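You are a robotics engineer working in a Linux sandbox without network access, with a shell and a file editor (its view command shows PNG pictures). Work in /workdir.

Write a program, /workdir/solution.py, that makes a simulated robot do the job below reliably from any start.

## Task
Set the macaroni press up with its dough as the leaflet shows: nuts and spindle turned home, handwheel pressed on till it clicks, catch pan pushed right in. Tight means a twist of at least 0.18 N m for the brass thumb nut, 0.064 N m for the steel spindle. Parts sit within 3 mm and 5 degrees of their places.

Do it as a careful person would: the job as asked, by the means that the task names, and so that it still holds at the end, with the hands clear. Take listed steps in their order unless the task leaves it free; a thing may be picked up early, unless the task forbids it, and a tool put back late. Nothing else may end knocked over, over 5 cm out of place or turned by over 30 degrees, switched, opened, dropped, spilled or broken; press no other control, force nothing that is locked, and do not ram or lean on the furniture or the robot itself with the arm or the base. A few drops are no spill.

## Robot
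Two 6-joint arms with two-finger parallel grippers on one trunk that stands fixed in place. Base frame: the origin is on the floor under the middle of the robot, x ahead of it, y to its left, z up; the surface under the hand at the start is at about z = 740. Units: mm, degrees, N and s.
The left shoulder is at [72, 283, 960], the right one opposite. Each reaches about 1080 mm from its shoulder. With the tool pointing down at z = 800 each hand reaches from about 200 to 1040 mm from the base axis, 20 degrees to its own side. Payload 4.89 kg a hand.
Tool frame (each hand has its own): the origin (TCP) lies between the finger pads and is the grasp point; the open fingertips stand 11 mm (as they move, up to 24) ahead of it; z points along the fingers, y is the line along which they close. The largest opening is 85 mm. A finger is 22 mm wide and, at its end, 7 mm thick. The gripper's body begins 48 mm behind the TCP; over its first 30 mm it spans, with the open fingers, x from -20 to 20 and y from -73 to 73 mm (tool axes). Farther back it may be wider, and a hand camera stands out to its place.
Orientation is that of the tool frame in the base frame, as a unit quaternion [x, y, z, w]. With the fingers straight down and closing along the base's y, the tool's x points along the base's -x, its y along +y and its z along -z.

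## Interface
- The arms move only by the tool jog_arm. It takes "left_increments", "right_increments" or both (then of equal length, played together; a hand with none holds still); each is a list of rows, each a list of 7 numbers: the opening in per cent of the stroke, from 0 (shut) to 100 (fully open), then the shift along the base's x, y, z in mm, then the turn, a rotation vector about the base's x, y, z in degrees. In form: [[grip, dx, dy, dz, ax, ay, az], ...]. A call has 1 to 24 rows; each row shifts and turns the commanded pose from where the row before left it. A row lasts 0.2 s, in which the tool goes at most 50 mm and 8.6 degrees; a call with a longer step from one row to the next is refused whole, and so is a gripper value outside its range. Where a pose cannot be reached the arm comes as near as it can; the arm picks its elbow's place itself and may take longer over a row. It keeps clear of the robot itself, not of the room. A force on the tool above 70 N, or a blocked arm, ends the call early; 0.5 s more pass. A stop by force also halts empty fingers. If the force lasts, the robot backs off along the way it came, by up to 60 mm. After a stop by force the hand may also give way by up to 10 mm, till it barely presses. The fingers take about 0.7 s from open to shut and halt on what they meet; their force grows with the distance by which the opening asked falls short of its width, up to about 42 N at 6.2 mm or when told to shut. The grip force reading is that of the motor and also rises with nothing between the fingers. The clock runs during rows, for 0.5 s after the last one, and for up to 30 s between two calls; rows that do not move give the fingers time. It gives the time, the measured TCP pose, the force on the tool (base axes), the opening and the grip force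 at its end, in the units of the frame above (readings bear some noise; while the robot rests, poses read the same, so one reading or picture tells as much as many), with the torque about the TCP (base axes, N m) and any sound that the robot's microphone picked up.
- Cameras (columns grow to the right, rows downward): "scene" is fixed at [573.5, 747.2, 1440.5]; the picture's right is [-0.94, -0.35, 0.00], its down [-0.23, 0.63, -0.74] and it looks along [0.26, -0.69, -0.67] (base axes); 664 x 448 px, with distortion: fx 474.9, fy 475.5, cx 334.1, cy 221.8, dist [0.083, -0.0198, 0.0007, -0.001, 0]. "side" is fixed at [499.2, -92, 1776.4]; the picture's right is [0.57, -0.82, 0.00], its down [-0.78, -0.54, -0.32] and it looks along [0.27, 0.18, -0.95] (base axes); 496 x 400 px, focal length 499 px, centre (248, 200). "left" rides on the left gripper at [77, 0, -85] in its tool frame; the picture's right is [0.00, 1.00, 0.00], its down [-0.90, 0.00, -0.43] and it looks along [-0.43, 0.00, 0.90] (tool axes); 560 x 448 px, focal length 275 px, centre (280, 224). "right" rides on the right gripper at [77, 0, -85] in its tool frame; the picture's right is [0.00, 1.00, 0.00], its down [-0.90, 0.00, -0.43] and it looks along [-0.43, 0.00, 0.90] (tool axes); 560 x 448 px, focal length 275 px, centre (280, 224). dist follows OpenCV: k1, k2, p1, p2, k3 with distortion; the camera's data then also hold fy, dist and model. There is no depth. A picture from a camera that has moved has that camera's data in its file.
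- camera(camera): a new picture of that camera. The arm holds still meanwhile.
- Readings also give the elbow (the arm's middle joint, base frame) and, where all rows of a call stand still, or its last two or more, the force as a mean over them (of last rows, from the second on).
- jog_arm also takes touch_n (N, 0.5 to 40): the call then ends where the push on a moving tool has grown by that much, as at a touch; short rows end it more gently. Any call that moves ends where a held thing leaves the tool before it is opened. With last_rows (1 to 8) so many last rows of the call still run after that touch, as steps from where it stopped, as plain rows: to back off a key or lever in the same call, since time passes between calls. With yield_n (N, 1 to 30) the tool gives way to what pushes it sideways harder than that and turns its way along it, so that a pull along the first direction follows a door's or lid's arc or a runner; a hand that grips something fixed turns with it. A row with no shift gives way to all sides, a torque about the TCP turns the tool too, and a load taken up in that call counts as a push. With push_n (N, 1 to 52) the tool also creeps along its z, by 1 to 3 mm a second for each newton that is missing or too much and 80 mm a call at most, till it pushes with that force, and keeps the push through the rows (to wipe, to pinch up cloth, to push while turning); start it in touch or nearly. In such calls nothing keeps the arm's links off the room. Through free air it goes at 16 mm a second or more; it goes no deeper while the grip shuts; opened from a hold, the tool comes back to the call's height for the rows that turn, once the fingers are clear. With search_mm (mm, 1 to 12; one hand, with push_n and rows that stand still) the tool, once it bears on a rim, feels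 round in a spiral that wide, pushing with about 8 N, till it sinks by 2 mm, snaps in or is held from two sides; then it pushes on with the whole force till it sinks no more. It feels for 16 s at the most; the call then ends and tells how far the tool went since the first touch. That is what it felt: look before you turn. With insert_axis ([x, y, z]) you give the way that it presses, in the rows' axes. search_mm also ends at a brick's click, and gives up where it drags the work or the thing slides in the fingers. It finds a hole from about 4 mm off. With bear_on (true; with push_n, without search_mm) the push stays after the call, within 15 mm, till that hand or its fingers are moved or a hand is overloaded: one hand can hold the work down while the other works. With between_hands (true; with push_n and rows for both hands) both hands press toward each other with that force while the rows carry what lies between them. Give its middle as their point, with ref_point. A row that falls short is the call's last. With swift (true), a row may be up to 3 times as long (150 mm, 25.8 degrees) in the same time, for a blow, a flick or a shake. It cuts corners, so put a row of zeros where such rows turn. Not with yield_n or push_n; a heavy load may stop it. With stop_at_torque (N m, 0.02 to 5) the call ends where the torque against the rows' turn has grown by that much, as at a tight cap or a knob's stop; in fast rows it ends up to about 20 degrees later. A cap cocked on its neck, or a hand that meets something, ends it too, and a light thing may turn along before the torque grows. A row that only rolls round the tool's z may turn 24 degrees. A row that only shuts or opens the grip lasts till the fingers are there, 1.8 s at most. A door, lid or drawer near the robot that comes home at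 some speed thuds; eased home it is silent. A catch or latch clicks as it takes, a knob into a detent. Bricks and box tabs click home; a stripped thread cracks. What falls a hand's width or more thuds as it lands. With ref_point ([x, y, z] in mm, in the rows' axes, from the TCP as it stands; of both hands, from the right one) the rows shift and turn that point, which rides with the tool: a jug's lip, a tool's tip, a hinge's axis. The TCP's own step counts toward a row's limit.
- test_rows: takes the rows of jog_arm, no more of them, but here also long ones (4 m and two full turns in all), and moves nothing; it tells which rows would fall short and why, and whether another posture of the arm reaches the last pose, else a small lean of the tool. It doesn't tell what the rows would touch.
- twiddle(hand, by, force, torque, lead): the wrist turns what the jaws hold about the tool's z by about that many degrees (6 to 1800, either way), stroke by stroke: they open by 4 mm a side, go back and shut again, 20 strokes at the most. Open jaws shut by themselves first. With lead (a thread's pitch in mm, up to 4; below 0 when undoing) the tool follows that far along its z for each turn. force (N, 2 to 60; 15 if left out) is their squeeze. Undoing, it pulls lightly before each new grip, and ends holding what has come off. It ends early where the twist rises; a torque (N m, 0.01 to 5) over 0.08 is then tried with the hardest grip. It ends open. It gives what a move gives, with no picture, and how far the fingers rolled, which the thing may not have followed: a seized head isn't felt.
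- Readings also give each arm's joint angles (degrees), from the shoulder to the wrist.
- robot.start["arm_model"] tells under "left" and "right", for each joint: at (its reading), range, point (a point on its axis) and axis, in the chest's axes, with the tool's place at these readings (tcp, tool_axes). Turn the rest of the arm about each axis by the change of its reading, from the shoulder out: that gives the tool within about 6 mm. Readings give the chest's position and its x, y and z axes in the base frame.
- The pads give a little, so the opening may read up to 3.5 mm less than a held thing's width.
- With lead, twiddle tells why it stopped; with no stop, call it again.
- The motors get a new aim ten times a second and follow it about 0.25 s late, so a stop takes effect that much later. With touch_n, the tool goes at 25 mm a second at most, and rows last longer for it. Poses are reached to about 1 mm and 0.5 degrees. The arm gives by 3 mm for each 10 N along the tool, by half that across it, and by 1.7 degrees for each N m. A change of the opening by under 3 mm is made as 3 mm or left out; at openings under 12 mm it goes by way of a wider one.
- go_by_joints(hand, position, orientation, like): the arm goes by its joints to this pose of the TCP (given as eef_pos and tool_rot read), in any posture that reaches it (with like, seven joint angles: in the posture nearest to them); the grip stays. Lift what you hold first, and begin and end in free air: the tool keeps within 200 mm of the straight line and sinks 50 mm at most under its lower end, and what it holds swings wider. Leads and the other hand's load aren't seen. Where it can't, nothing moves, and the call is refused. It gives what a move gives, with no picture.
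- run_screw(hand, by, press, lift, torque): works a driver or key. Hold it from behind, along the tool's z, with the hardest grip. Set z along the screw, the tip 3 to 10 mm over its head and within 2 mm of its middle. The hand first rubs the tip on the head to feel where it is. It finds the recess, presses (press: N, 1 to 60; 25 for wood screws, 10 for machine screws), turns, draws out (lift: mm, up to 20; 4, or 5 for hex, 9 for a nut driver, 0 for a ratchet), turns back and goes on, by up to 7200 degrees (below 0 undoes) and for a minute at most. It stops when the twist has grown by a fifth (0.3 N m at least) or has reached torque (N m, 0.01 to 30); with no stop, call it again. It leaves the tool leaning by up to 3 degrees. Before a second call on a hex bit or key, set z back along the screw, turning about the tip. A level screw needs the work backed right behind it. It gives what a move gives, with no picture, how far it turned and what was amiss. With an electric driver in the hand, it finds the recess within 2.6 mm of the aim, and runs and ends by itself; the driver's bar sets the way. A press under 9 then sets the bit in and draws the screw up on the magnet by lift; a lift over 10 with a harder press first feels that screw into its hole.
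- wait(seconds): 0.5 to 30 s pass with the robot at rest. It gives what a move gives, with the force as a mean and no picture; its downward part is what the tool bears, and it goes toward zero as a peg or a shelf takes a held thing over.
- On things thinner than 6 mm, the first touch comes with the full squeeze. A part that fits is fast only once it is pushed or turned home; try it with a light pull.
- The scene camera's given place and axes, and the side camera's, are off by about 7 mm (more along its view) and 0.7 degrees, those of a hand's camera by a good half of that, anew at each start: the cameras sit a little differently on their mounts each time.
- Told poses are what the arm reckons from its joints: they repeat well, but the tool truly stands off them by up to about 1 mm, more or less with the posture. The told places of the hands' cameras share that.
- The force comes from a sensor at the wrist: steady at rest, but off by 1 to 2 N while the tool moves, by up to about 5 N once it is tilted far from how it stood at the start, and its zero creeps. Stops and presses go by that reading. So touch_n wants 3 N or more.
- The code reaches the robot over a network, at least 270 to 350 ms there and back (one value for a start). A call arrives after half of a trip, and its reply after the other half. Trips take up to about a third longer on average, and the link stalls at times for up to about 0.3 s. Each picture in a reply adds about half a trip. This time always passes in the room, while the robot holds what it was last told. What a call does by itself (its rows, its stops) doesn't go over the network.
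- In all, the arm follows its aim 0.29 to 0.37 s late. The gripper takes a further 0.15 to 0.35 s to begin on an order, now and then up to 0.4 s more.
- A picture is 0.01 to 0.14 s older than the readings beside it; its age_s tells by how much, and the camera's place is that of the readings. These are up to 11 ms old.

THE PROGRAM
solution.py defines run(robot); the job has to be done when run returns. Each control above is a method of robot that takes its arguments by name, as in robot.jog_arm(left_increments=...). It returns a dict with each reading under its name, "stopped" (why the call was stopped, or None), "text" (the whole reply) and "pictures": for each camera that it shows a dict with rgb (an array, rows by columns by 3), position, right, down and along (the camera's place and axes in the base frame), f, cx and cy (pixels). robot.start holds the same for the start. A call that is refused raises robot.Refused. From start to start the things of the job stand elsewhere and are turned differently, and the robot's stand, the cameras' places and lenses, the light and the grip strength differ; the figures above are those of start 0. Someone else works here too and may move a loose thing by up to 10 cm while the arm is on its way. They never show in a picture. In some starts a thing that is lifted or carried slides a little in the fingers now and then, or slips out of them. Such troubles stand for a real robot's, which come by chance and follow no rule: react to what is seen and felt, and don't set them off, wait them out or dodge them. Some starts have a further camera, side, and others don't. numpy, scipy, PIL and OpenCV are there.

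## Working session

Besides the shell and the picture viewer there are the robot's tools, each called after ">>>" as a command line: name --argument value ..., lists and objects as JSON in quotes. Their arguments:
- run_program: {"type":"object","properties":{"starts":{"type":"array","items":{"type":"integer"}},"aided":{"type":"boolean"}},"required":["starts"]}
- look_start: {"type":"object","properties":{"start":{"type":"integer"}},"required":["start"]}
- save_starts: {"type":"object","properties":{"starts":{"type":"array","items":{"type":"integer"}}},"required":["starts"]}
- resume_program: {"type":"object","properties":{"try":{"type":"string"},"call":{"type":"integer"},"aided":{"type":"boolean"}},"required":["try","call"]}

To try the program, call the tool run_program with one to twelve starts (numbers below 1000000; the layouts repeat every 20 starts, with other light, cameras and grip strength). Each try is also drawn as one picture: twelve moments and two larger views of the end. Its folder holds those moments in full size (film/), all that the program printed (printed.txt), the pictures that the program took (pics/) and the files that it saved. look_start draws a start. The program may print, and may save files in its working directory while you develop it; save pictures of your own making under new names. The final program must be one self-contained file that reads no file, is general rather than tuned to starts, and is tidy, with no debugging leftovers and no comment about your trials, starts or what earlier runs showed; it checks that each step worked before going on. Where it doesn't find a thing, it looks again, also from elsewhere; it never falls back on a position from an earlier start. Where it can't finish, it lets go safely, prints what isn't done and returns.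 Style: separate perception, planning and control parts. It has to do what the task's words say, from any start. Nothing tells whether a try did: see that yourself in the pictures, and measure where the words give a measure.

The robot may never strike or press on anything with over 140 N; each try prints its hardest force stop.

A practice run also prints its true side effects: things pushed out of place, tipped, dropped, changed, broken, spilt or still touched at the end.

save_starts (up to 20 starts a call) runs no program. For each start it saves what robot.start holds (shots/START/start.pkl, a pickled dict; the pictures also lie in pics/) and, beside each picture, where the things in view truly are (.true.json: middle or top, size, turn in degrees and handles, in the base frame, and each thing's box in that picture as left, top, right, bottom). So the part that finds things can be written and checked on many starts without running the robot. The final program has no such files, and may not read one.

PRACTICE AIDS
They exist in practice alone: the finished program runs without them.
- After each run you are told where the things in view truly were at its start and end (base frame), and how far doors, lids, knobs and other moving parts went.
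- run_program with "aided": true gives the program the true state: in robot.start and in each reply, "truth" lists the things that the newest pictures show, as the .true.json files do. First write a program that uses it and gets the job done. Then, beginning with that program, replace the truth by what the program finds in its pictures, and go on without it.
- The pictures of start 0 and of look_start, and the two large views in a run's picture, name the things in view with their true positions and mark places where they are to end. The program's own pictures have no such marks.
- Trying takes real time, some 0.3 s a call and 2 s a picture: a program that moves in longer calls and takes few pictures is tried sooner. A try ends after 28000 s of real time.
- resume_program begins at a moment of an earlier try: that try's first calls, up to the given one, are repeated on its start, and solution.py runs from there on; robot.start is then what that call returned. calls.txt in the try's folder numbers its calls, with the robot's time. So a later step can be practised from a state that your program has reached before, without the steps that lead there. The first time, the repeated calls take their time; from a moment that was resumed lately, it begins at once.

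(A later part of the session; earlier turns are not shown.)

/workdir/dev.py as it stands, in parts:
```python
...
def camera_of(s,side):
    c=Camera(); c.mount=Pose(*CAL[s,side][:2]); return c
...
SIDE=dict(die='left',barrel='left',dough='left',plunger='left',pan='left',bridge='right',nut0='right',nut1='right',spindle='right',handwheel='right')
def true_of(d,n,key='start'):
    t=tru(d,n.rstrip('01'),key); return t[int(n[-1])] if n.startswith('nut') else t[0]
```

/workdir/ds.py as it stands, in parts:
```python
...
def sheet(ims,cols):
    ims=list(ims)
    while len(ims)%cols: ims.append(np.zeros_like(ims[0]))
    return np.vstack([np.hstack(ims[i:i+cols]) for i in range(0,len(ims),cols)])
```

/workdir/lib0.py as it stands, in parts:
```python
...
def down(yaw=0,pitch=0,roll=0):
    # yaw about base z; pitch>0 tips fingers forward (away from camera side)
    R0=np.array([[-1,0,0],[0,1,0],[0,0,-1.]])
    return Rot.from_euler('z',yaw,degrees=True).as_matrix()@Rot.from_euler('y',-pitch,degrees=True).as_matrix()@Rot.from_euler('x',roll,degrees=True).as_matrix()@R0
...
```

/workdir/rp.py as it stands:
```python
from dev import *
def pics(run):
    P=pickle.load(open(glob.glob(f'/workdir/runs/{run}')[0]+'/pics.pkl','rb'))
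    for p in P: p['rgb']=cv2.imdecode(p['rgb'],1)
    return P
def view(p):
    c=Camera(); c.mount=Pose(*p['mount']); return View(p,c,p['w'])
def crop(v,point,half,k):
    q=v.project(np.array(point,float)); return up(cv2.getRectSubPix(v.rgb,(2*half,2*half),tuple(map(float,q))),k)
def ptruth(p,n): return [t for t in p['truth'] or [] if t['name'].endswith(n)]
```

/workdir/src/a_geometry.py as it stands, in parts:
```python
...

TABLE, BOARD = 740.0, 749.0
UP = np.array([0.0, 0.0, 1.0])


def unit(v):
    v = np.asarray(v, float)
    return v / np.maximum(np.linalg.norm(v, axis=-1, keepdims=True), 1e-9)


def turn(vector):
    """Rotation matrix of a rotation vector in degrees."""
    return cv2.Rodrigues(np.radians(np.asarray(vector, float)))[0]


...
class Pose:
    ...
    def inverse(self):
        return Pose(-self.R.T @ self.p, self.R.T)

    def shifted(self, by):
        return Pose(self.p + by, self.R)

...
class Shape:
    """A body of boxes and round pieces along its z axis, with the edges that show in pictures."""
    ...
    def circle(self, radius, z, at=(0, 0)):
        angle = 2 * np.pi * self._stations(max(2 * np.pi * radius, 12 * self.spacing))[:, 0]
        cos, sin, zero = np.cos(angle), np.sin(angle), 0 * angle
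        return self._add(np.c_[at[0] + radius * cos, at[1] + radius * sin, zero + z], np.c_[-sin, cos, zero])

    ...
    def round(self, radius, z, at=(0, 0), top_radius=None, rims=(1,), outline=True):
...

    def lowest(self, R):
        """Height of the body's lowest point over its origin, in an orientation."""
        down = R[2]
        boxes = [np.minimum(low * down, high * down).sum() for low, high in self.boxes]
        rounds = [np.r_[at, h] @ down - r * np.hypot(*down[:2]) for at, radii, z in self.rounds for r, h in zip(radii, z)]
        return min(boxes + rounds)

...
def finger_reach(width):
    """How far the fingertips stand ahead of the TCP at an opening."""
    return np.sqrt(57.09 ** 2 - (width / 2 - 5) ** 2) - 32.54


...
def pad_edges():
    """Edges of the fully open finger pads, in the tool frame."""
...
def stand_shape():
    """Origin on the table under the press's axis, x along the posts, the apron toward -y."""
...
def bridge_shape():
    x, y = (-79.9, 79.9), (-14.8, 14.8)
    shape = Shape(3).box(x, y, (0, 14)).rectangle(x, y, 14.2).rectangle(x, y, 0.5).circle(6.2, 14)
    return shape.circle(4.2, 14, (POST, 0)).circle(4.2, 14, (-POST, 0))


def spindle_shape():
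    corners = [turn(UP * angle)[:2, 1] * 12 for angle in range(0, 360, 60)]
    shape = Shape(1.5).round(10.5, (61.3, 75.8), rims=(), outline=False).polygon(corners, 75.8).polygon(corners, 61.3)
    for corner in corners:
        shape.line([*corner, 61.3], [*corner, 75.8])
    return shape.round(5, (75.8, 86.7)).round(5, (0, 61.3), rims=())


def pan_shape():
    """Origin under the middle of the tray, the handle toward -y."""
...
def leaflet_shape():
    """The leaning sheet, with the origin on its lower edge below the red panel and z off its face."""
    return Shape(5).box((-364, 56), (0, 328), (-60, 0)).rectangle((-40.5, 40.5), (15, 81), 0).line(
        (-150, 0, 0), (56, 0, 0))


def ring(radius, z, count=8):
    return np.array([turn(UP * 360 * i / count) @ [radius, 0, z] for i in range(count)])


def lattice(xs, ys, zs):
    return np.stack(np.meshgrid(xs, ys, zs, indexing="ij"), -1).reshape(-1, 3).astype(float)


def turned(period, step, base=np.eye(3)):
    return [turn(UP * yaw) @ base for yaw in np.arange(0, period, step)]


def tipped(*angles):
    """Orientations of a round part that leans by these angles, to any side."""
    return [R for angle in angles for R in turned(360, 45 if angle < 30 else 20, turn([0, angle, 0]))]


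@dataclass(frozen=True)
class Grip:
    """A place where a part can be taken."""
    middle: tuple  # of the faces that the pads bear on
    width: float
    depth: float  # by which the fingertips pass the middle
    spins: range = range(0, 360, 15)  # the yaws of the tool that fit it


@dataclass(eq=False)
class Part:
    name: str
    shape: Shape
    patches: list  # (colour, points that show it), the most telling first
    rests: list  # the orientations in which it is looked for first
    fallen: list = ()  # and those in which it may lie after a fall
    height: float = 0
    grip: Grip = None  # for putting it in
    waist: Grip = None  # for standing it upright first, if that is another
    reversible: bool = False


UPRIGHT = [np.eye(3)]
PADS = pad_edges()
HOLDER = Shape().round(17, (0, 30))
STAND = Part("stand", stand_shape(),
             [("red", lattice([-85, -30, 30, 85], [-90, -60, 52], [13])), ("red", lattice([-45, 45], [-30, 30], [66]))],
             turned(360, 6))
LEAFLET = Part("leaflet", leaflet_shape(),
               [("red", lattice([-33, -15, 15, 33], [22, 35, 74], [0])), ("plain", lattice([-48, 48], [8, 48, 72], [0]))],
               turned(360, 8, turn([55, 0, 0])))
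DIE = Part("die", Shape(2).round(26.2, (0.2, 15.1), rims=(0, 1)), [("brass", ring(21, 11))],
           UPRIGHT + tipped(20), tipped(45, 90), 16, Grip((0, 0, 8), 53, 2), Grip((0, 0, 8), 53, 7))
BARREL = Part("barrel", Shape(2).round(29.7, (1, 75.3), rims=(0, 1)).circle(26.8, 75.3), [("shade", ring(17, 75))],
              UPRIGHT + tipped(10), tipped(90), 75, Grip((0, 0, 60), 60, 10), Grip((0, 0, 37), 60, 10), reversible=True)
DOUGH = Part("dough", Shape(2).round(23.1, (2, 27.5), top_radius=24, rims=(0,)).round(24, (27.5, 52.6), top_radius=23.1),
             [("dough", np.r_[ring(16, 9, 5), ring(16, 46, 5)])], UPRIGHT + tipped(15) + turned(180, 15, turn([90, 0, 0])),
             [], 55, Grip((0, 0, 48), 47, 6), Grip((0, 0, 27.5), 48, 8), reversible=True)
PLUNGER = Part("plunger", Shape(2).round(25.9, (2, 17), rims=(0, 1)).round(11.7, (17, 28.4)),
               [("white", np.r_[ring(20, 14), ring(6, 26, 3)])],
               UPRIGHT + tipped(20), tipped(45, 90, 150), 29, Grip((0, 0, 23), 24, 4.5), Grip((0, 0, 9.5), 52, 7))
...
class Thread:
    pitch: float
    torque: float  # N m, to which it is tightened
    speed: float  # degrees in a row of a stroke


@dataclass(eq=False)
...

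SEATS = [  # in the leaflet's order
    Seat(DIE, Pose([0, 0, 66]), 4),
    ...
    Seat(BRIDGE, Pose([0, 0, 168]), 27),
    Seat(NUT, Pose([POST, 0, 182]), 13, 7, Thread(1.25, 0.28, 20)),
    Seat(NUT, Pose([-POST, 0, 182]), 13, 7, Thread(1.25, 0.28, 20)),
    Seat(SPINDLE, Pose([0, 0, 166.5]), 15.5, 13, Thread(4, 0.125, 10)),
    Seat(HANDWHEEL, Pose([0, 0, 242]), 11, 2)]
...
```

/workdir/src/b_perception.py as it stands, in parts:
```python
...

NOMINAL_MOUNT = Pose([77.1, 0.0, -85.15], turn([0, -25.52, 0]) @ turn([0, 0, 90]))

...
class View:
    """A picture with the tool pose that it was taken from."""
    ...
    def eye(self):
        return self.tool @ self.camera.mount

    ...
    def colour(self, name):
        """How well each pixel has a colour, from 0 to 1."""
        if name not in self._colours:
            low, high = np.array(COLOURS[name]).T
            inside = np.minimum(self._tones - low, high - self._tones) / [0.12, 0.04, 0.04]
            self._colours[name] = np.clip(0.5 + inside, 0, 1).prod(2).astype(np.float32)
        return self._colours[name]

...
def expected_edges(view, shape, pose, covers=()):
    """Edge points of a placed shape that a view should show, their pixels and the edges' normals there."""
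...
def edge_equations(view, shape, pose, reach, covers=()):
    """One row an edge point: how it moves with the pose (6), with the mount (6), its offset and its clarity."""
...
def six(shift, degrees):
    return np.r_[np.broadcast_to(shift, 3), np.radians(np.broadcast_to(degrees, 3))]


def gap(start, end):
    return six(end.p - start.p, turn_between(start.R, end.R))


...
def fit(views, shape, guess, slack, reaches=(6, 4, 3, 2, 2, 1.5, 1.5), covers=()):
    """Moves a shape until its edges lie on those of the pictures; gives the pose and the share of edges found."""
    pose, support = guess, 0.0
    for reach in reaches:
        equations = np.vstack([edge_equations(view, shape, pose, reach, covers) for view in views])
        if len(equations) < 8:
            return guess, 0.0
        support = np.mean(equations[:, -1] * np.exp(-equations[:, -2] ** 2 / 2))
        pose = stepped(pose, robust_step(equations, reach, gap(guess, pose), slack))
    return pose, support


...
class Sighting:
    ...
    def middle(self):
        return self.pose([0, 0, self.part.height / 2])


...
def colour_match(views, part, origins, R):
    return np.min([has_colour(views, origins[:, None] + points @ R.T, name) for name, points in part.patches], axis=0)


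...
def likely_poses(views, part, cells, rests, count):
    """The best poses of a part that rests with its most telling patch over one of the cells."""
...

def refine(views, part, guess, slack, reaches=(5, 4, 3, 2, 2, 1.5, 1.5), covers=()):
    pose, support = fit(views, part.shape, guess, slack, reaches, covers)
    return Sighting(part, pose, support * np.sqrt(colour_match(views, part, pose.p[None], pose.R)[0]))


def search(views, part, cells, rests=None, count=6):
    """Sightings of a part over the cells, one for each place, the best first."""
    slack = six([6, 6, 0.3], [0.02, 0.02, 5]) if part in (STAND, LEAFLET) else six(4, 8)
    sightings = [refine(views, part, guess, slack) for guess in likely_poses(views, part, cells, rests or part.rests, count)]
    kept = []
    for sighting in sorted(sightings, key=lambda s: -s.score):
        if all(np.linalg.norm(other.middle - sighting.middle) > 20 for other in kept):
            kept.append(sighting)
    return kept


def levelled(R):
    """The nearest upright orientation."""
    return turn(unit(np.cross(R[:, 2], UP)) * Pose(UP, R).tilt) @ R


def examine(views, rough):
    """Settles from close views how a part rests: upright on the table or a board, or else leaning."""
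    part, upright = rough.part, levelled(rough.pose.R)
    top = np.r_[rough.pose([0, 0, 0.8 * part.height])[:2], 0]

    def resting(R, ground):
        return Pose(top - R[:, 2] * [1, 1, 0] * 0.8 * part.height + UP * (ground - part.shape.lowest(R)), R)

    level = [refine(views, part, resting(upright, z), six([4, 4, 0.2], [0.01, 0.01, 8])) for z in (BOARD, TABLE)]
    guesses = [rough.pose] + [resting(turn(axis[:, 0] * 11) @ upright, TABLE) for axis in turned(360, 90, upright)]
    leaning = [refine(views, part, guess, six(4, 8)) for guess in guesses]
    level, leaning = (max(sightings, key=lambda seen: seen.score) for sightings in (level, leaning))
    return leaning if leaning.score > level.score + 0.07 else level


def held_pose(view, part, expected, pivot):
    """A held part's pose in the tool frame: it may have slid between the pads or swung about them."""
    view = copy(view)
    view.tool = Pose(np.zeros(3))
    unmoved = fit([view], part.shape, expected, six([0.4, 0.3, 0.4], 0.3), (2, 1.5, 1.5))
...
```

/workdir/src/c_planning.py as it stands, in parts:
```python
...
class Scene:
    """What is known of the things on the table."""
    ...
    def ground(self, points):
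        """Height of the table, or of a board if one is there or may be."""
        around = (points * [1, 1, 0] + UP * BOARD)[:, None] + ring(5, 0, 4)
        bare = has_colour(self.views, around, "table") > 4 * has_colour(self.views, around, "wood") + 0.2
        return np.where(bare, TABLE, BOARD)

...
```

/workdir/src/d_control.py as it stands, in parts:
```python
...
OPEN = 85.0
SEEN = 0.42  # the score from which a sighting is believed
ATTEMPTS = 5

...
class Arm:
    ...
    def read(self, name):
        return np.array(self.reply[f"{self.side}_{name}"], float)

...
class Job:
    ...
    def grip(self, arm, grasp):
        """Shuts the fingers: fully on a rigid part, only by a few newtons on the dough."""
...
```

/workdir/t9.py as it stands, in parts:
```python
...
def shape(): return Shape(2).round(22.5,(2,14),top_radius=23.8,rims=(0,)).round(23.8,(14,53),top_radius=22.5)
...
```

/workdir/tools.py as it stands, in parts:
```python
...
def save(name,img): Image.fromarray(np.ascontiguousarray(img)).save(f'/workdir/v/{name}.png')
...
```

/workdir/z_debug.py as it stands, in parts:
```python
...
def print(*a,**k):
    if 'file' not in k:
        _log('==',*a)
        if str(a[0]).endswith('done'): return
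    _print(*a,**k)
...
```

View /workdir/v/a.png

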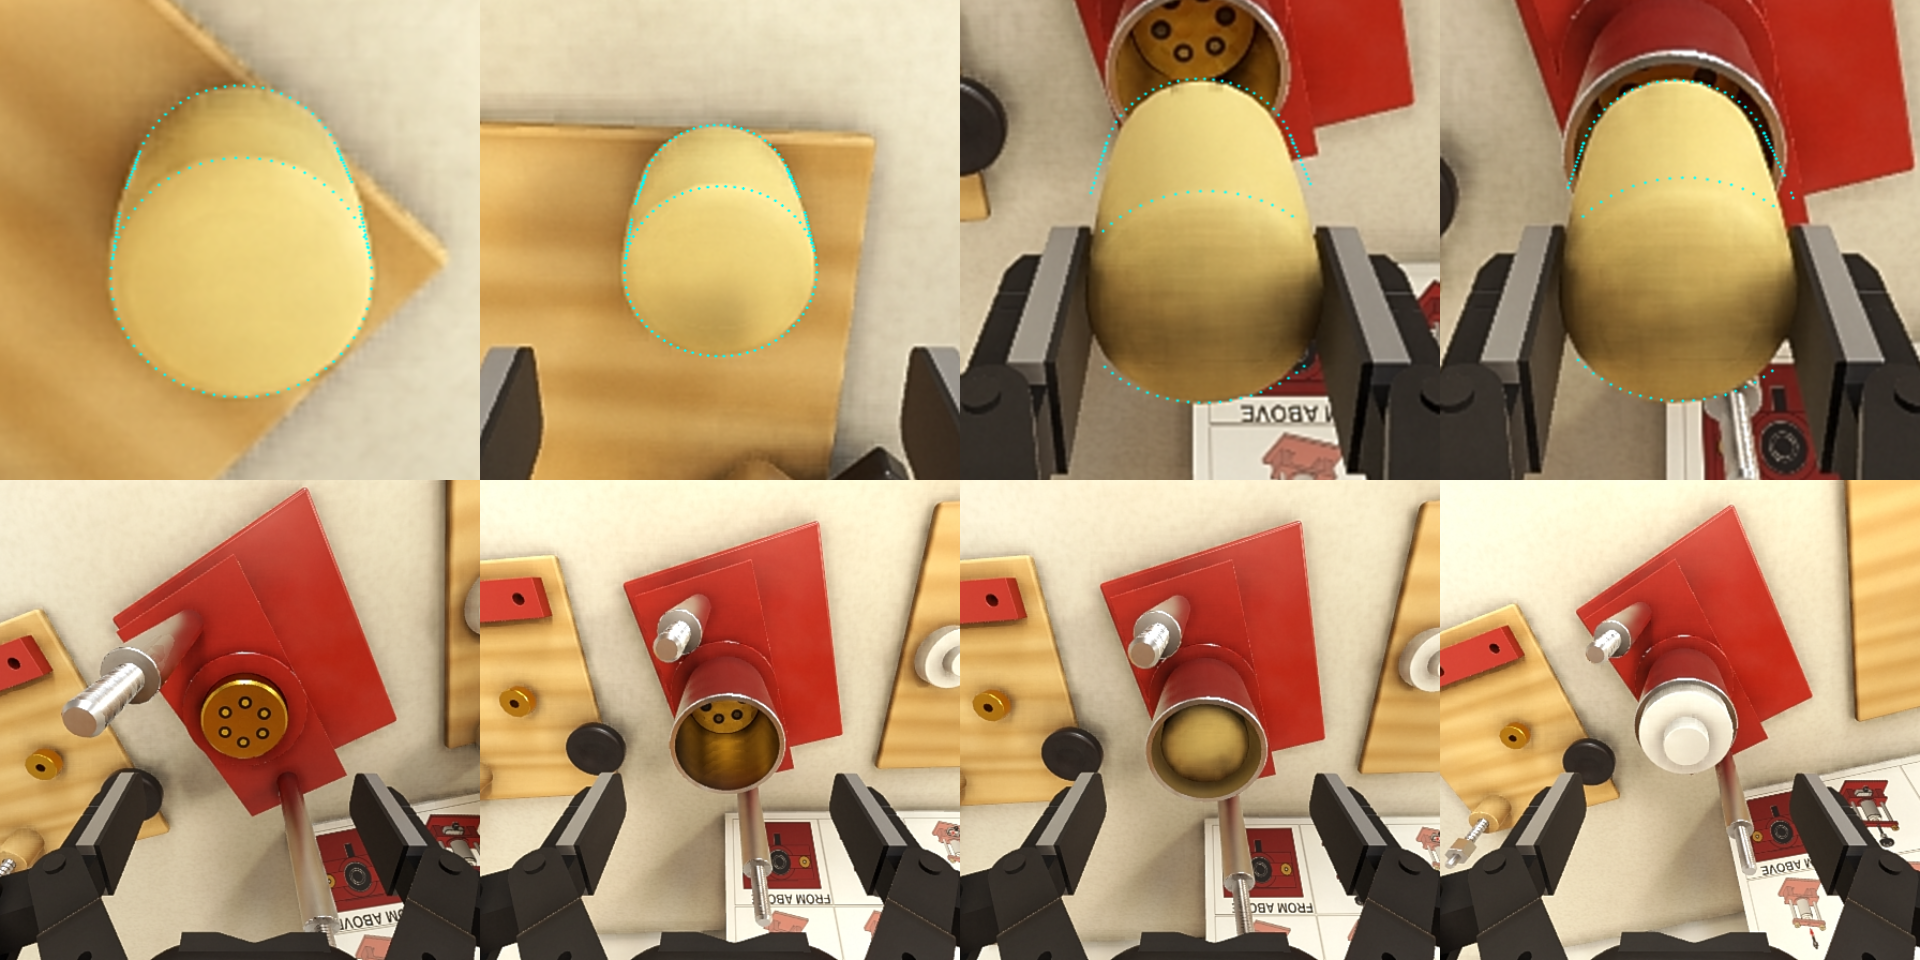

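```bash
cd /workdir && cat > t31.py <<'E'
from rp import *
P=pics('013_start13')
V=[view(P[i]) for i in (4,5,6)]
ims=[v.rgb for v in V]+[(np.dstack([v.colour('wood'),v.colour('table'),0*v.colour('wood')])*255).astype(np.uint8) for v in V]
save('a',sheet(ims,3))
sc=Scene(); sc.views=V
pts=lattice(np.arange(570,660,10),np.arange(-380,-290,10),[745])
print(sc.ground(pts).reshape(9,9))
E
python t31.py
```

```text
[[740. 740. 740. 740. 740. 740. 740. 749. 749.]
 [740. 740. 740. 740. 740. 740. 740. 749. 749.]
 [740. 740. 740. 740. 740. 740. 740. 749. 749.]
 [740. 740. 740. 740. 749. 749. 740. 749. 749.]
 [740. 740. 740. 749. 749. 749. 740. 749. 749.]
 [740. 740. 740. 749. 749. 740. 740. 749. 749.]
 [740. 740. 740. 740. 740. 740. 740. 749. 749.]
 [740. 740. 740. 740. 740. 740. 740. 749. 749.]
 [740. 740. 740. 740. 740. 740. 740. 749. 749.]]
```

View /workdir/v/a.png

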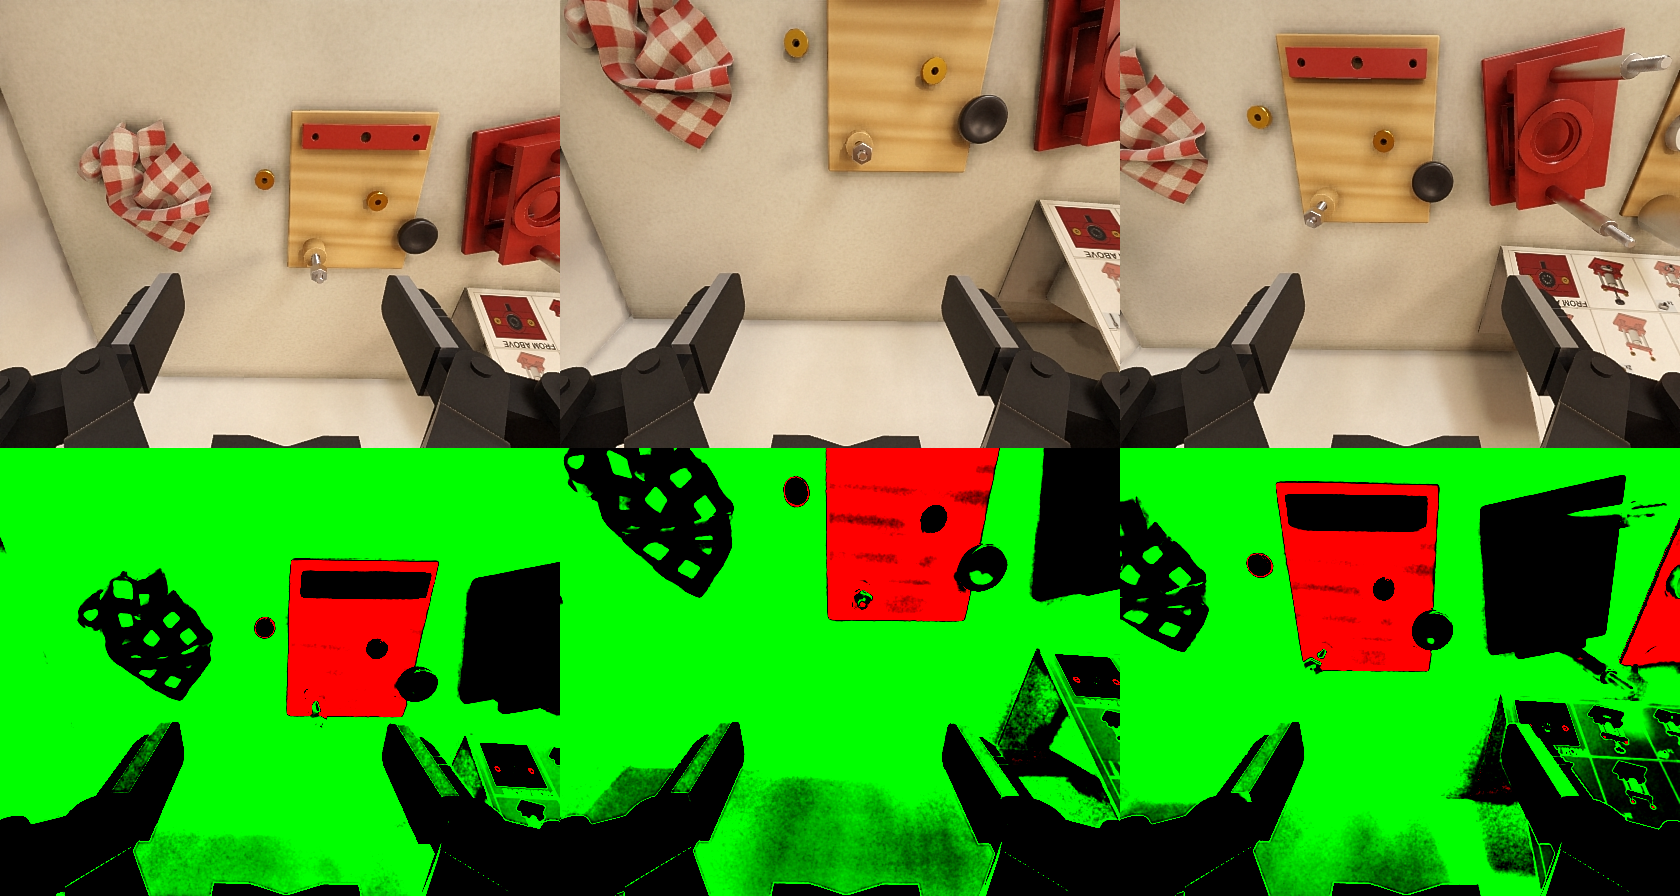

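```bash
cd /workdir && cp -r src src_v1 && python - <<'E'
import re
def sub(f,a,b,n=1):
    s=open(f).read(); assert s.count(a)>=1,(f,a); open(f,'w').write(s.replace(a,b,n))
A='src/a_geometry.py'
s=open(A).read()
i=s.index('@dataclass(frozen=True)\nclass Grip:'); j=s.index('@dataclass(frozen=True)\nclass Thread:')
s=s[:i]+'''@dataclass(frozen=True)
class Grip:
    """A place where a part can be taken."""
    middle: tuple  # of the faces that the pads bear on
    width: float
    depth: float  # by which the fingertips pass the middle
    spins: range = range(0, 360, 15)  # the yaws of the tool that fit it

    @property
    def level(self):
        """Height of an upright tool's TCP over the part's origin."""
        return self.middle[2] - self.depth + finger_reach(self.width)


@dataclass(eq=False)
class Part:
    name: str
    shape: Shape
    patches: list  # (colour, points that show it), the most telling first
    rests: list  # the orientations in which it is looked for first
    fallen: list = ()  # and those in which it may lie after a fall
    height: float = 0
    grip: Grip = None  # for putting it in
    other_grips: list = ()  # for standing it upright first
    reversible: bool = False


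UPRIGHT = [np.eye(3)]
UPSIDE_DOWN = turn([180, 0, 0])
PADS = pad_edges()
HOLDER = Shape().round(17, (0, 30))
STAND = Part("stand", stand_shape(),
             [("red", lattice([-85, -30, 30, 85], [-90, -60, 52], [13])), ("red", lattice([-45, 45], [-30, 30], [66]))],
             turned(360, 6))
LEAFLET = Part("leaflet", leaflet_shape(),
               [("red", lattice([-33, -15, 15, 33], [22, 35, 74], [0])), ("plain", lattice([-48, 48], [8, 48, 72], [0]))],
               turned(360, 8, turn([55, 0, 0])))
DIE = Part("die", Shape(2).round(26.2, (0.2, 15.1), rims=(0, 1)), [("brass", ring(21, 8))],
           UPRIGHT + tipped(20), tipped(45, 70, 90), 16,
           Grip((0, 0, 8), 53, 2), [Grip((0, 0, 8), 53, 7), Grip((0, 0, -1.5), 53, 11)])
BARREL = Part("barrel", Shape(2).round(29.7, (1, 75.3), rims=(0, 1)).circle(26.8, 75.3), [("shade", ring(17, 75))],
              UPRIGHT + tipped(10), tipped(90), 75, Grip((0, 0, 60), 60, 10), [Grip((0, 0, 37), 60, 10)], reversible=True)
DOUGH = Part("dough", Shape(2).round(23.1, (2, 27.5), top_radius=24, rims=(0,)).round(24, (27.5, 52.6), top_radius=23.1),
             [("dough", np.r_[ring(16, 9, 5), ring(16, 46, 5)])], UPRIGHT + tipped(15) + turned(180, 15, turn([90, 0, 0])),
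             [], 55, Grip((0, 0, 48), 47, 6), [Grip((0, 0, 27.5), 48, 8)], reversible=True)
PLUNGER = Part("plunger", Shape(2).round(25.9, (2, 17), rims=(0, 1)).round(11.7, (17, 28.4)),
               [("white", np.r_[ring(20, 14), ring(6, 26, 3)])],
               UPRIGHT + tipped(20), tipped(45, 90, 120, 142) + [UPSIDE_DOWN], 29,
               Grip((0, 0, 23), 24, 4.5), [Grip((0, 0, 9.5), 52, 7)])
BRIDGE = Part("bridge", bridge_shape(), [("red", lattice([-74, -45, -20, 20, 45, 74], [-7, 7], [11]))],
              turned(180, 5), [], 14, Grip((0, 0, 7), 30, 4, range(0, 360, 180)))
NUT = Part("nut", Shape(1.5).round(13.6, (6, 16), rims=(0, 1)).round(8, (0, 6), rims=(0,)).circle(3.8, 16).circle(3.8, 0),
           [("brass", ring(9.5, 11))], UPRIGHT + tipped(25, 50), tipped(90, 155) + [UPSIDE_DOWN], 16,
           Grip((0, 0, 11), 28, 7), [Grip((0, 0, -1.5), 28, 11)])
SPINDLE = Part("spindle", spindle_shape(), [("steel", np.r_[ring(7, 72, 6), [[0, 0, 84]]])],
               turned(60, 15), turned(360, 8, turn([0, 84, 0]) @ turn(UP * 30)), 87,
               Grip((0, 0, 68), 21, 9, range(30, 360, 60)), [Grip((0, 0, 68), 23, 7, range(0, 360, 60))])
HANDWHEEL = Part("handwheel", Shape(2).round(27.6, (17.5, 23.6), rims=(0, 1)).round(12, (0, 17.5), rims=(0,)).circle(5, 0),
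                 [("black", np.r_[ring(21, 21), ring(8, 21, 3)])],
                 UPRIGHT + tipped(25, 45), tipped(90, 135, 158) + [UPSIDE_DOWN], 26,
                 Grip((0, 0, 20.5), 56, 9.5), [Grip((0, 0, 2), 24, 8)])
PAN = Part("pan", pan_shape(),
           [("black", lattice([-3, 3], [-44, -53, -62], [13])), ("steel", lattice([-18, 0, 18], [-18, 0, 18], [8]))],
           turned(360, 8), turned(360, 8, UPSIDE_DOWN), 20,
           Grip((0, -55, 13), 16, 6, range(90, 360, 180)), [Grip((0, -55, 1), 16, 11, range(90, 360, 180))])


'''+s[j:]
s=s.replace('''    torque: float  # N m, to which it is tightened
    speed: float  # degrees in a row of a stroke
''','''    torque: float  # N m, to which it is tightened
    snug: float  # N m, from which it is turned in small steps
    step: float  # degrees
''').replace('13, 7, Thread(1.25, 0.28, 20)','13, 7, NUT_THREAD').replace('15.5, 13, Thread(4, 0.125, 10)','15.5, 13.5, SPINDLE_THREAD')
s=s.replace('''SEATS = [  #''','''NUT_THREAD, SPINDLE_THREAD = Thread(1.25, 0.26, 0.12, 3), Thread(4, 0.095, 0.07, 2)
SEATS = [  #''')
open(A,'w').write(s)

B='src/b_perception.py'
sub(B,'''    """Moves a shape until its edges lie on those of the pictures; gives the pose and the share of edges found."""
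    pose, support = guess, 0.0
    for reach in reaches:
        equations = np.vstack([edge_equations(view, shape, pose, reach, covers) for view in views])
        if len(equations) < 8:
            return guess, 0.0
''','''    """Moves a shape until its edges lie on those of the pictures; gives the pose and the share of edges found."""
    pose, support = guess, 0.0
    for reach in reaches:
        equations = np.vstack([edge_equations(view, shape, pose, reach, covers) for view in views])
        if len(equations) < 8:
            return guess, 0.0
''')
s=open(B).read()
i=s.index('def refine(')
s=s[:i]+'''def refine(views, part, guess, slack, reaches=(5, 4, 3, 2, 2, 1.5, 1.5), covers=()):
    pose, support = fit(views, part.shape, guess, slack, reaches, covers)
    return Sighting(part, pose, support * np.sqrt(colour_match(views, part, pose.p[None], pose.R)[0]))


def search(views, part, cells, rests=None, count=6):
    """Sightings of a part over the cells, one for each place, the best first."""
    slack = six([6, 6, 0.3], [0.02, 0.02, 5]) if part in (STAND, LEAFLET) else six(4, 8)
    guesses = likely_poses(views, part, cells, part.rests if rests is None else rests, count)
    kept = []
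    for sighting in sorted((refine(views, part, guess, slack) for guess in guesses), key=lambda s: -s.score):
        if all(np.linalg.norm(other.middle - sighting.middle) > 20 for other in kept):
            kept.append(sighting)
    return kept


def levelled(R):
    """The nearest orientation with the axis straight up or down."""
    axis = R[:, 2] * np.sign(R[2, 2])
    return turn(unit(np.cross(axis, UP)) * np.degrees(np.arccos(min(axis[2], 1)))) @ R


def examine(views, rough):
    """Settles from close views how a part rests: flat on the table or a board, or else leaning."""
    part, flat = rough.part, levelled(rough.pose.R)
    top = np.r_[rough.pose([0, 0, 0.8 * part.height])[:2], 0]

    def resting(R, ground):
        return Pose(top - R[:, 2] * [1, 1, 0] * 0.8 * part.height + UP * (ground - part.shape.lowest(R)), R)

    level = [refine(views, part, resting(flat, z), six([4, 4, 0.2], [0.01, 0.01, 8])) for z in (BOARD, TABLE)]
    guesses = [rough.pose] + [resting(turn(axis[:, 0] * 11) @ flat, TABLE) for axis in turned(360, 90, flat)]
    leaning = [refine(views, part, guess, six(4, 8)) for guess in guesses]
    for seen in leaning:
        sunk = TABLE - seen.pose.p[2] - part.shape.lowest(seen.pose.R)
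        seen.score *= np.exp(-max(0, sunk / 6 - 0.3) ** 2)
    level, leaning = (max(sightings, key=lambda seen: seen.score) for sightings in (level, leaning))
    return leaning if leaning.score > level.score + 0.07 else level


def evidence(views, seen):
    """Edges found less edges missed: unlike the score, it favours a pose that explains more of the picture."""
    return (seen.score - 0.35) * sum(len(expected_edges(view, seen.part.shape, seen.pose)[0]) for view in views)


def recognise(views, part, cells):
    """The best sighting of a part in close views, whichever way up it lies; None if there is none."""
    found = [examine(views, rough) for rests in (part.rests, part.fallen)
             for rough in search(views, part, cells, rests)[:1] if rough.score > SEEN]
    return max((seen for seen in found if seen.score > SEEN), default=None,
               key=lambda seen: evidence(views, seen) * (1.1 if seen.pose.tilt < 60 else 1))


def held_pose(view, part, expected, pivot, squeeze):
    """A held part's pose in the tool frame, squeezed as it is: it may have slid between the pads or swung."""
    view = copy(view)
    view.tool = Pose(np.zeros(3), np.diag([1, squeeze, 1]))
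    unmoved = fit([view], part.shape, expected, six([0.4, 0.3, 0.4], 0.3), (2, 1.5, 1.5))
    guesses = [Pose(pivot + UP * slide, turn([0, swing, 0])) @ expected.shifted(-pivot)
               for slide, swing in ((0, 0), (5, 0), (0, -9), (0, 9))]
    moved = max((fit([view], part.shape, guess, six([2, 0.3, 3], [0.3, 4, 0.3]), (7, 5, 3, 2, 1.5, 1.5))
                 for guess in guesses), key=lambda fitted: fitted[1])
    return moved if moved[1] > unmoved[1] + 0.1 else (expected, unmoved[1])


def seat_check(view, part, pose, covers):
    return True
'''
s=s.replace('''NOMINAL_MOUNT = Pose(''','''SEEN = 0.42  # the score from which a sighting is believed
NOMINAL_MOUNT = Pose(''',1)
open(B,'w').write(s)
E
cat > t31.py <<'E'
from rp import *
P=pics('013_start13')
for i in (28,29):
    v=view(P[i]); e=Pose(*P[28]['held'][1:]).inverse()
    for sq in (1,.93,.9,.87,.84):
        r=held_pose(v,DOUGH,e,e(DOUGH.grip.middle),sq); print(i,sq,r[1],gap(e,r[0])*[1,1,1,57,57,57])
import time
for a,n,part in ((13,'die',DIE),(19,'barrel',BARREL),(31,'plunger',PLUNGER),(42,'nut',NUT),(52,'spindle',SPINDLE),(58,'handwheel',HANDWHEEL),(63,'handwheel',HANDWHEEL),(68,'handwheel',HANDWHEEL)):
    V=[view(P[i]) for i in (a,a+1)]; t=ptruth(P[a],n)[-1]; x,y=t['centre'][:2]
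    cells=lattice(x+np.arange(-40,40,2.5),y+np.arange(-40,40,2.5),[TABLE,BOARD]); t0=time.time()
    print(n,t['centre'],t.get('tilt'))
    for rests in (part.rests,part.fallen):
        for r in search(V,part,cells,rests)[:1]:
            s=examine(V,r); print('   ',f'{r.score:.2f} {s.score:.2f} ev {evidence(V,s):.0f}',s.middle,round(s.pose.tilt),f'{time.time()-t0:.1f}s')
E
python t31.py
```

```text
28 1 0.46185109241738337 [-6.05  0.2   4.4   0.05 -3.33 -0.  ]
28 0.93 0.672533189532006 [0. 0. 0. 0. 0. 0.]
28 0.9 0.6966498439607512 [0. 0. 0. 0. 0. 0.]
28 0.87 0.5209773678237608 [0. 0. 0. 0. 0. 0.]
28 0.84 0.5340910245210148 [ 6.53  0.45 -4.03  0.22  6.03 -0.01]
29 1 0.5216718641286572 [ 8.39 -0.25 -4.35 -0.02  7.66  0.  ]
29 0.93 0.7170666113538282 [0. 0. 0. 0. 0. 0.]
29 0.9 0.7105033021462427 [0. 0. 0. 0. 0. 0.]
29 0.87 0.5235947874777379 [0. 0. 0. 0. 0. 0.]
29 0.84 0.5682864397943044 [ 8.37  0.29 -5.23  0.2   7.11 -0.01]
die [547.0, 230.0, 757.0] 0
    0.77 0.77 ev 111 [548.52 230.3  756.83] 0 0.2s
    0.65 0.76 ev 107 [548.52 230.32 756.83] 0 0.7s
barrel [739.0, 226.0, 786.0] 0
    0.76 0.73 ev 222 [740.73 226.12 786.16] 0 0.3s
    0.23 0.29 ev -22 [753.89 235.27 787.39] 165 0.6s
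plunger [622.0, 212.0, 763.0] 0
    0.94 0.94 ev 209 [622.78 212.44 763.82] 0 0.3s
    0.78 0.94 ev 155 [622.8  212.4  753.89] 180 0.9s
nut [610.0, -340.0, 748.0] 0
    0.84 0.82 ev 106 [ 610.67 -340.94  748.07] 0 0.3s
    0.58 0.54 ev 58 [ 610.33 -341.11  756.89] 180 0.6s
spindle [720.0, -265.0, 792.0] 0
    0.68 0.67 ev 126 [ 720.39 -265.72  792.6 ] 0 0.3s
    0.25 0.27 ev -35 [ 753.37 -224.77  748.81] 82 0.7s
handwheel [689.0, -116.0, 762.0] 0
    0.90 0.87 ev 134 [ 689.16 -116.46  762.22] 0 0.4s
    0.63 0.63 ev 110 [ 688.61 -116.3   777.57] 177 1.0s
handwheel [688.0, -51.0, 761.0] 157
    0.78 0.67 ev 85 [688.05 -49.61 752.96] 0 0.4s
    0.70 0.71 ev 144 [688.82 -52.32 765.43] 161 1.0s
handwheel [793.0, -59.0, 753.0] 180
    0.91 0.54 ev 49 [792.65 -60.47 752.95] 0 0.4s
    0.76 0.72 ev 148 [793.25 -59.92 759.33] 180 1.0s
```

```bash
cd /workdir && python - <<'E'
def sub(f,a,b,n=1):
    s=open(f).read(); assert s.count(a)>=1,(f,a); open(f,'w').write(s.replace(a,b,n))
A='src/a_geometry.py'; B='src/b_perception.py'
sub(A,'''    def lowest(self, R):''','''    def core(self, radius, z):
        """A round piece that shows no edges: what stands out beyond rounded rims."""
        return self.round(radius, z, rims=(), outline=False)

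    def lowest(self, R):''')
sub(A,"Shape(1.5).round(10.5, (61.3, 75.8), rims=(), outline=False).polygon","Shape(1.5).core(10.5, (61.3, 75.8)).polygon")
sub(A,"Shape(2).round(26.2, (0.2, 15.1), rims=(0, 1))","Shape(2).round(26.2, (0.2, 15.1), rims=(0, 1)).core(24, (0, 16))")
sub(A,'''DOUGH = Part("dough", Shape(2).round(23.1, (2, 27.5), top_radius=24, rims=(0,)).round(24, (27.5, 52.6), top_radius=23.1),
''','''DOUGH = Part("dough", Shape(2).round(23.1, (2, 27.5), top_radius=24, rims=(0,))
             .round(24, (27.5, 52.6), top_radius=23.1).core(17, (0, 55)),
''')
sub(A,".round(11.7, (17, 28.4)),",".round(11.7, (17, 28.4)).core(21, (0, 17)),")
sub(A,'''HANDWHEEL = Part("handwheel", Shape(2).round(27.6, (17.5, 23.6), rims=(0, 1)).round(12, (0, 17.5), rims=(0,)).circle(5, 0),
''','''HANDWHEEL = Part("handwheel", Shape(2).round(27.6, (17.5, 23.6), rims=(0, 1)).core(22, (20, 26))
                 .round(12, (0, 17.5), rims=(0,)).circle(5, 0),
''')
sub(A,"TABLE, BOARD = 740.0, 749.0\n","TABLE, BOARD = 740.0, 749.0\nLEVELS = np.array([TABLE, BOARD, 753.4, 806.2, 922.0])  # where a part may lie: also on the apron, deck or bridge\n")
sub(B,'''        sunk = TABLE - seen.pose.p[2] - part.shape.lowest(seen.pose.R)
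        seen.score *= np.exp(-max(0, sunk / 6 - 0.3) ** 2)
''','''        astray = np.abs(LEVELS - seen.pose.p[2] - part.shape.lowest(seen.pose.R)).min()
        seen.score *= np.exp(-max(0, astray / 10 - 0.2) ** 2)
''')
E
cat > t32.py <<'E'
from rp import *
import time
from multiprocessing import Pool
PARTS=dict(die=DIE,barrel=BARREL,dough=DOUGH,plunger=PLUNGER,pan=PAN,bridge=BRIDGE,nut0=NUT,nut1=NUT,spindle=SPINDLE,handwheel=HANDWHEEL)
def one(s):
    d=ld(s); out=[]
    for n,part in PARTS.items():
        side=SIDE[n]; ks=[f'{side}:{n}_{c}' for c in 'ab']
        if not all(k in d for k in ks): out.append(f'{n}:--'); continue
        V=[View(d[k]['pic'] if 'pic' in d[k] else d[k],camera_of(s,side),85) for k in ks]
        t=true_of(d,n); x,y=t['centre'][:2]; r=40+30*(part is PAN)
        cells=lattice(x+np.arange(-r,r,2.5),y+np.arange(-r,r,2.5),[TABLE,BOARD])
        e=[]
        for rests in (part.rests,part.fallen):
            for q in search(V,part,cells,rests)[:1]:
                if q.score>SEEN: q=examine(V,q); e.append((q,evidence(V,q)))
        b=max(e,key=lambda a:a[1]*(1.1 if a[0].pose.tilt<60 else 1))
        riv=[f'{ev/b[1]:.2f}@{q.pose.tilt:.0f}' for q,ev in e if abs(q.pose.tilt-b[0].pose.tilt)>15 and ev>0.4*b[1]]
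        out.append(f"{n[:4]} {np.linalg.norm(b[0].middle-t['centre'])-17.5*(part is PAN):.1f}/{b[0].pose.tilt-t.get('tilt',0):.0f} {' '.join(riv)}")
    return f'{s}: '+' | '.join(out)
if __name__=='__main__':
    d=ld(0); k=[k for k in d if k!='start'][-1]; print(k,d[k].keys())
    for r in Pool(2).map(one,list(RUNS)): print(r)
E
python t32.py
```

```text
right:handwheel_b dict_keys(['position', 'right', 'down', 'along', 'f', 'cx', 'cy', 'age_s', 'rgb', 'p', 'R', 'side', 'w', 'truth'])
0: die 0.7/0  | barr 0.8/0  | doug 0.8/0  | plun 1.2/1 0.68@161 | pan -0.2/0  | brid 0.6/0  | nut0 1.1/0 0.70@174 | nut1 0.9/0 0.61@174 | spin 1.1/0  | hand 1.2/-5 0.54@158
1: die 0.6/0  | barr 0.7/0  | doug 1.1/0  | plun 1.1/0 0.74@180 | pan 0.1/0  | brid 0.2/0  | nut0 0.4/-2 0.57@154 | nut1 0.2/0 0.50@178 | spin 1.2/0  | hand 0.8/0 0.46@153
23: die 2.5/-3  | barr 0.7/0  | doug 0.8/0  | plun 0.9/0 0.74@180 | pan 0.1/-0  | brid 0.9/0  | nut0 1.1/0 0.69@168 | nut1 1.3/0  | spin 1.0/0  | hand 0.9/0 0.60@169
24: die 1.3/0  | barr 1.4/0  | doug 3.0/-2  | plun 1.7/0 0.75@180 | pan -1.0/0  | brid 2.2/6  | nut0 1.2/0 0.63@176 | nut1 1.4/0 0.59@172 | spin 1.1/0  | hand 0.9/0 0.62@158
25: die 1.4/4  | barr 1.3/0  | doug 1.1/7  | plun 1.4/0 0.75@180 | pan -0.9/-1  | brid 0.7/0  | nut0 0.8/0 0.66@173 | nut1 0.3/0 0.54@173 | spin 1.0/0  | hand 0.6/0 0.56@170
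26: die 1.3/0  | barr 1.7/1  | doug 1.0/5  | plun 1.4/0 0.75@180 | pan -0.6/1  | brid 1.4/0  | nut0 0.8/0 0.62@172 | nut1 0.7/0 0.63@175 | spin 1.1/0  | hand 1.7/0 0.61@154
27: die 0.4/4  | barr 0.7/0  | doug 1.5/0  | plun 1.5/0 0.76@180 | pan 1.2/0  | brid 1.3/0  | nut0 1.4/0 0.55@175 | nut1 2.3/0 0.61@173 | spin 1.9/0  | hand 1.2/0 0.44@159
28: die 1.1/0  | barr 1.5/0  | doug 1.0/0  | plun 1.2/0 0.78@180 | pan 0.7/0  | brid 0.4/0  | nut0 0.2/0 0.67@177 | nut1 0.1/0 0.59@180 | spin 0.7/0  | hand 0.6/0 0.50@158
29: die 0.9/0  | barr 1.0/0  | doug 0.8/-0  | plun 1.1/0 0.76@180 | pan -0.7/0  | brid 0.6/0  | nut0 0.7/0 0.59@175 | nut1 1.0/0 0.56@173 | spin 1.2/0  | hand 1.3/-5 
30: die 0.2/0  | barr 1.1/0  | doug 1.3/5  | plun 1.3/0 0.73@180 | pan -0.9/1  | brid 1.1/1  | nut0 0.9/0 0.62@174 | nut1 0.9/0 0.60@175 | spin 1.0/0  | hand 0.5/0 0.59@158
31: die 0.6/0  | barr 0.4/0  | doug 2.6/5  | plun 0.8/0 0.75@180 | pan 1.2/0  | brid 1.8/0  | nut0 2.2/0 0.65@176 | nut1 2.3/5 0.67@165 | spin 2.3/0  | hand 1.9/0 0.54@171
```

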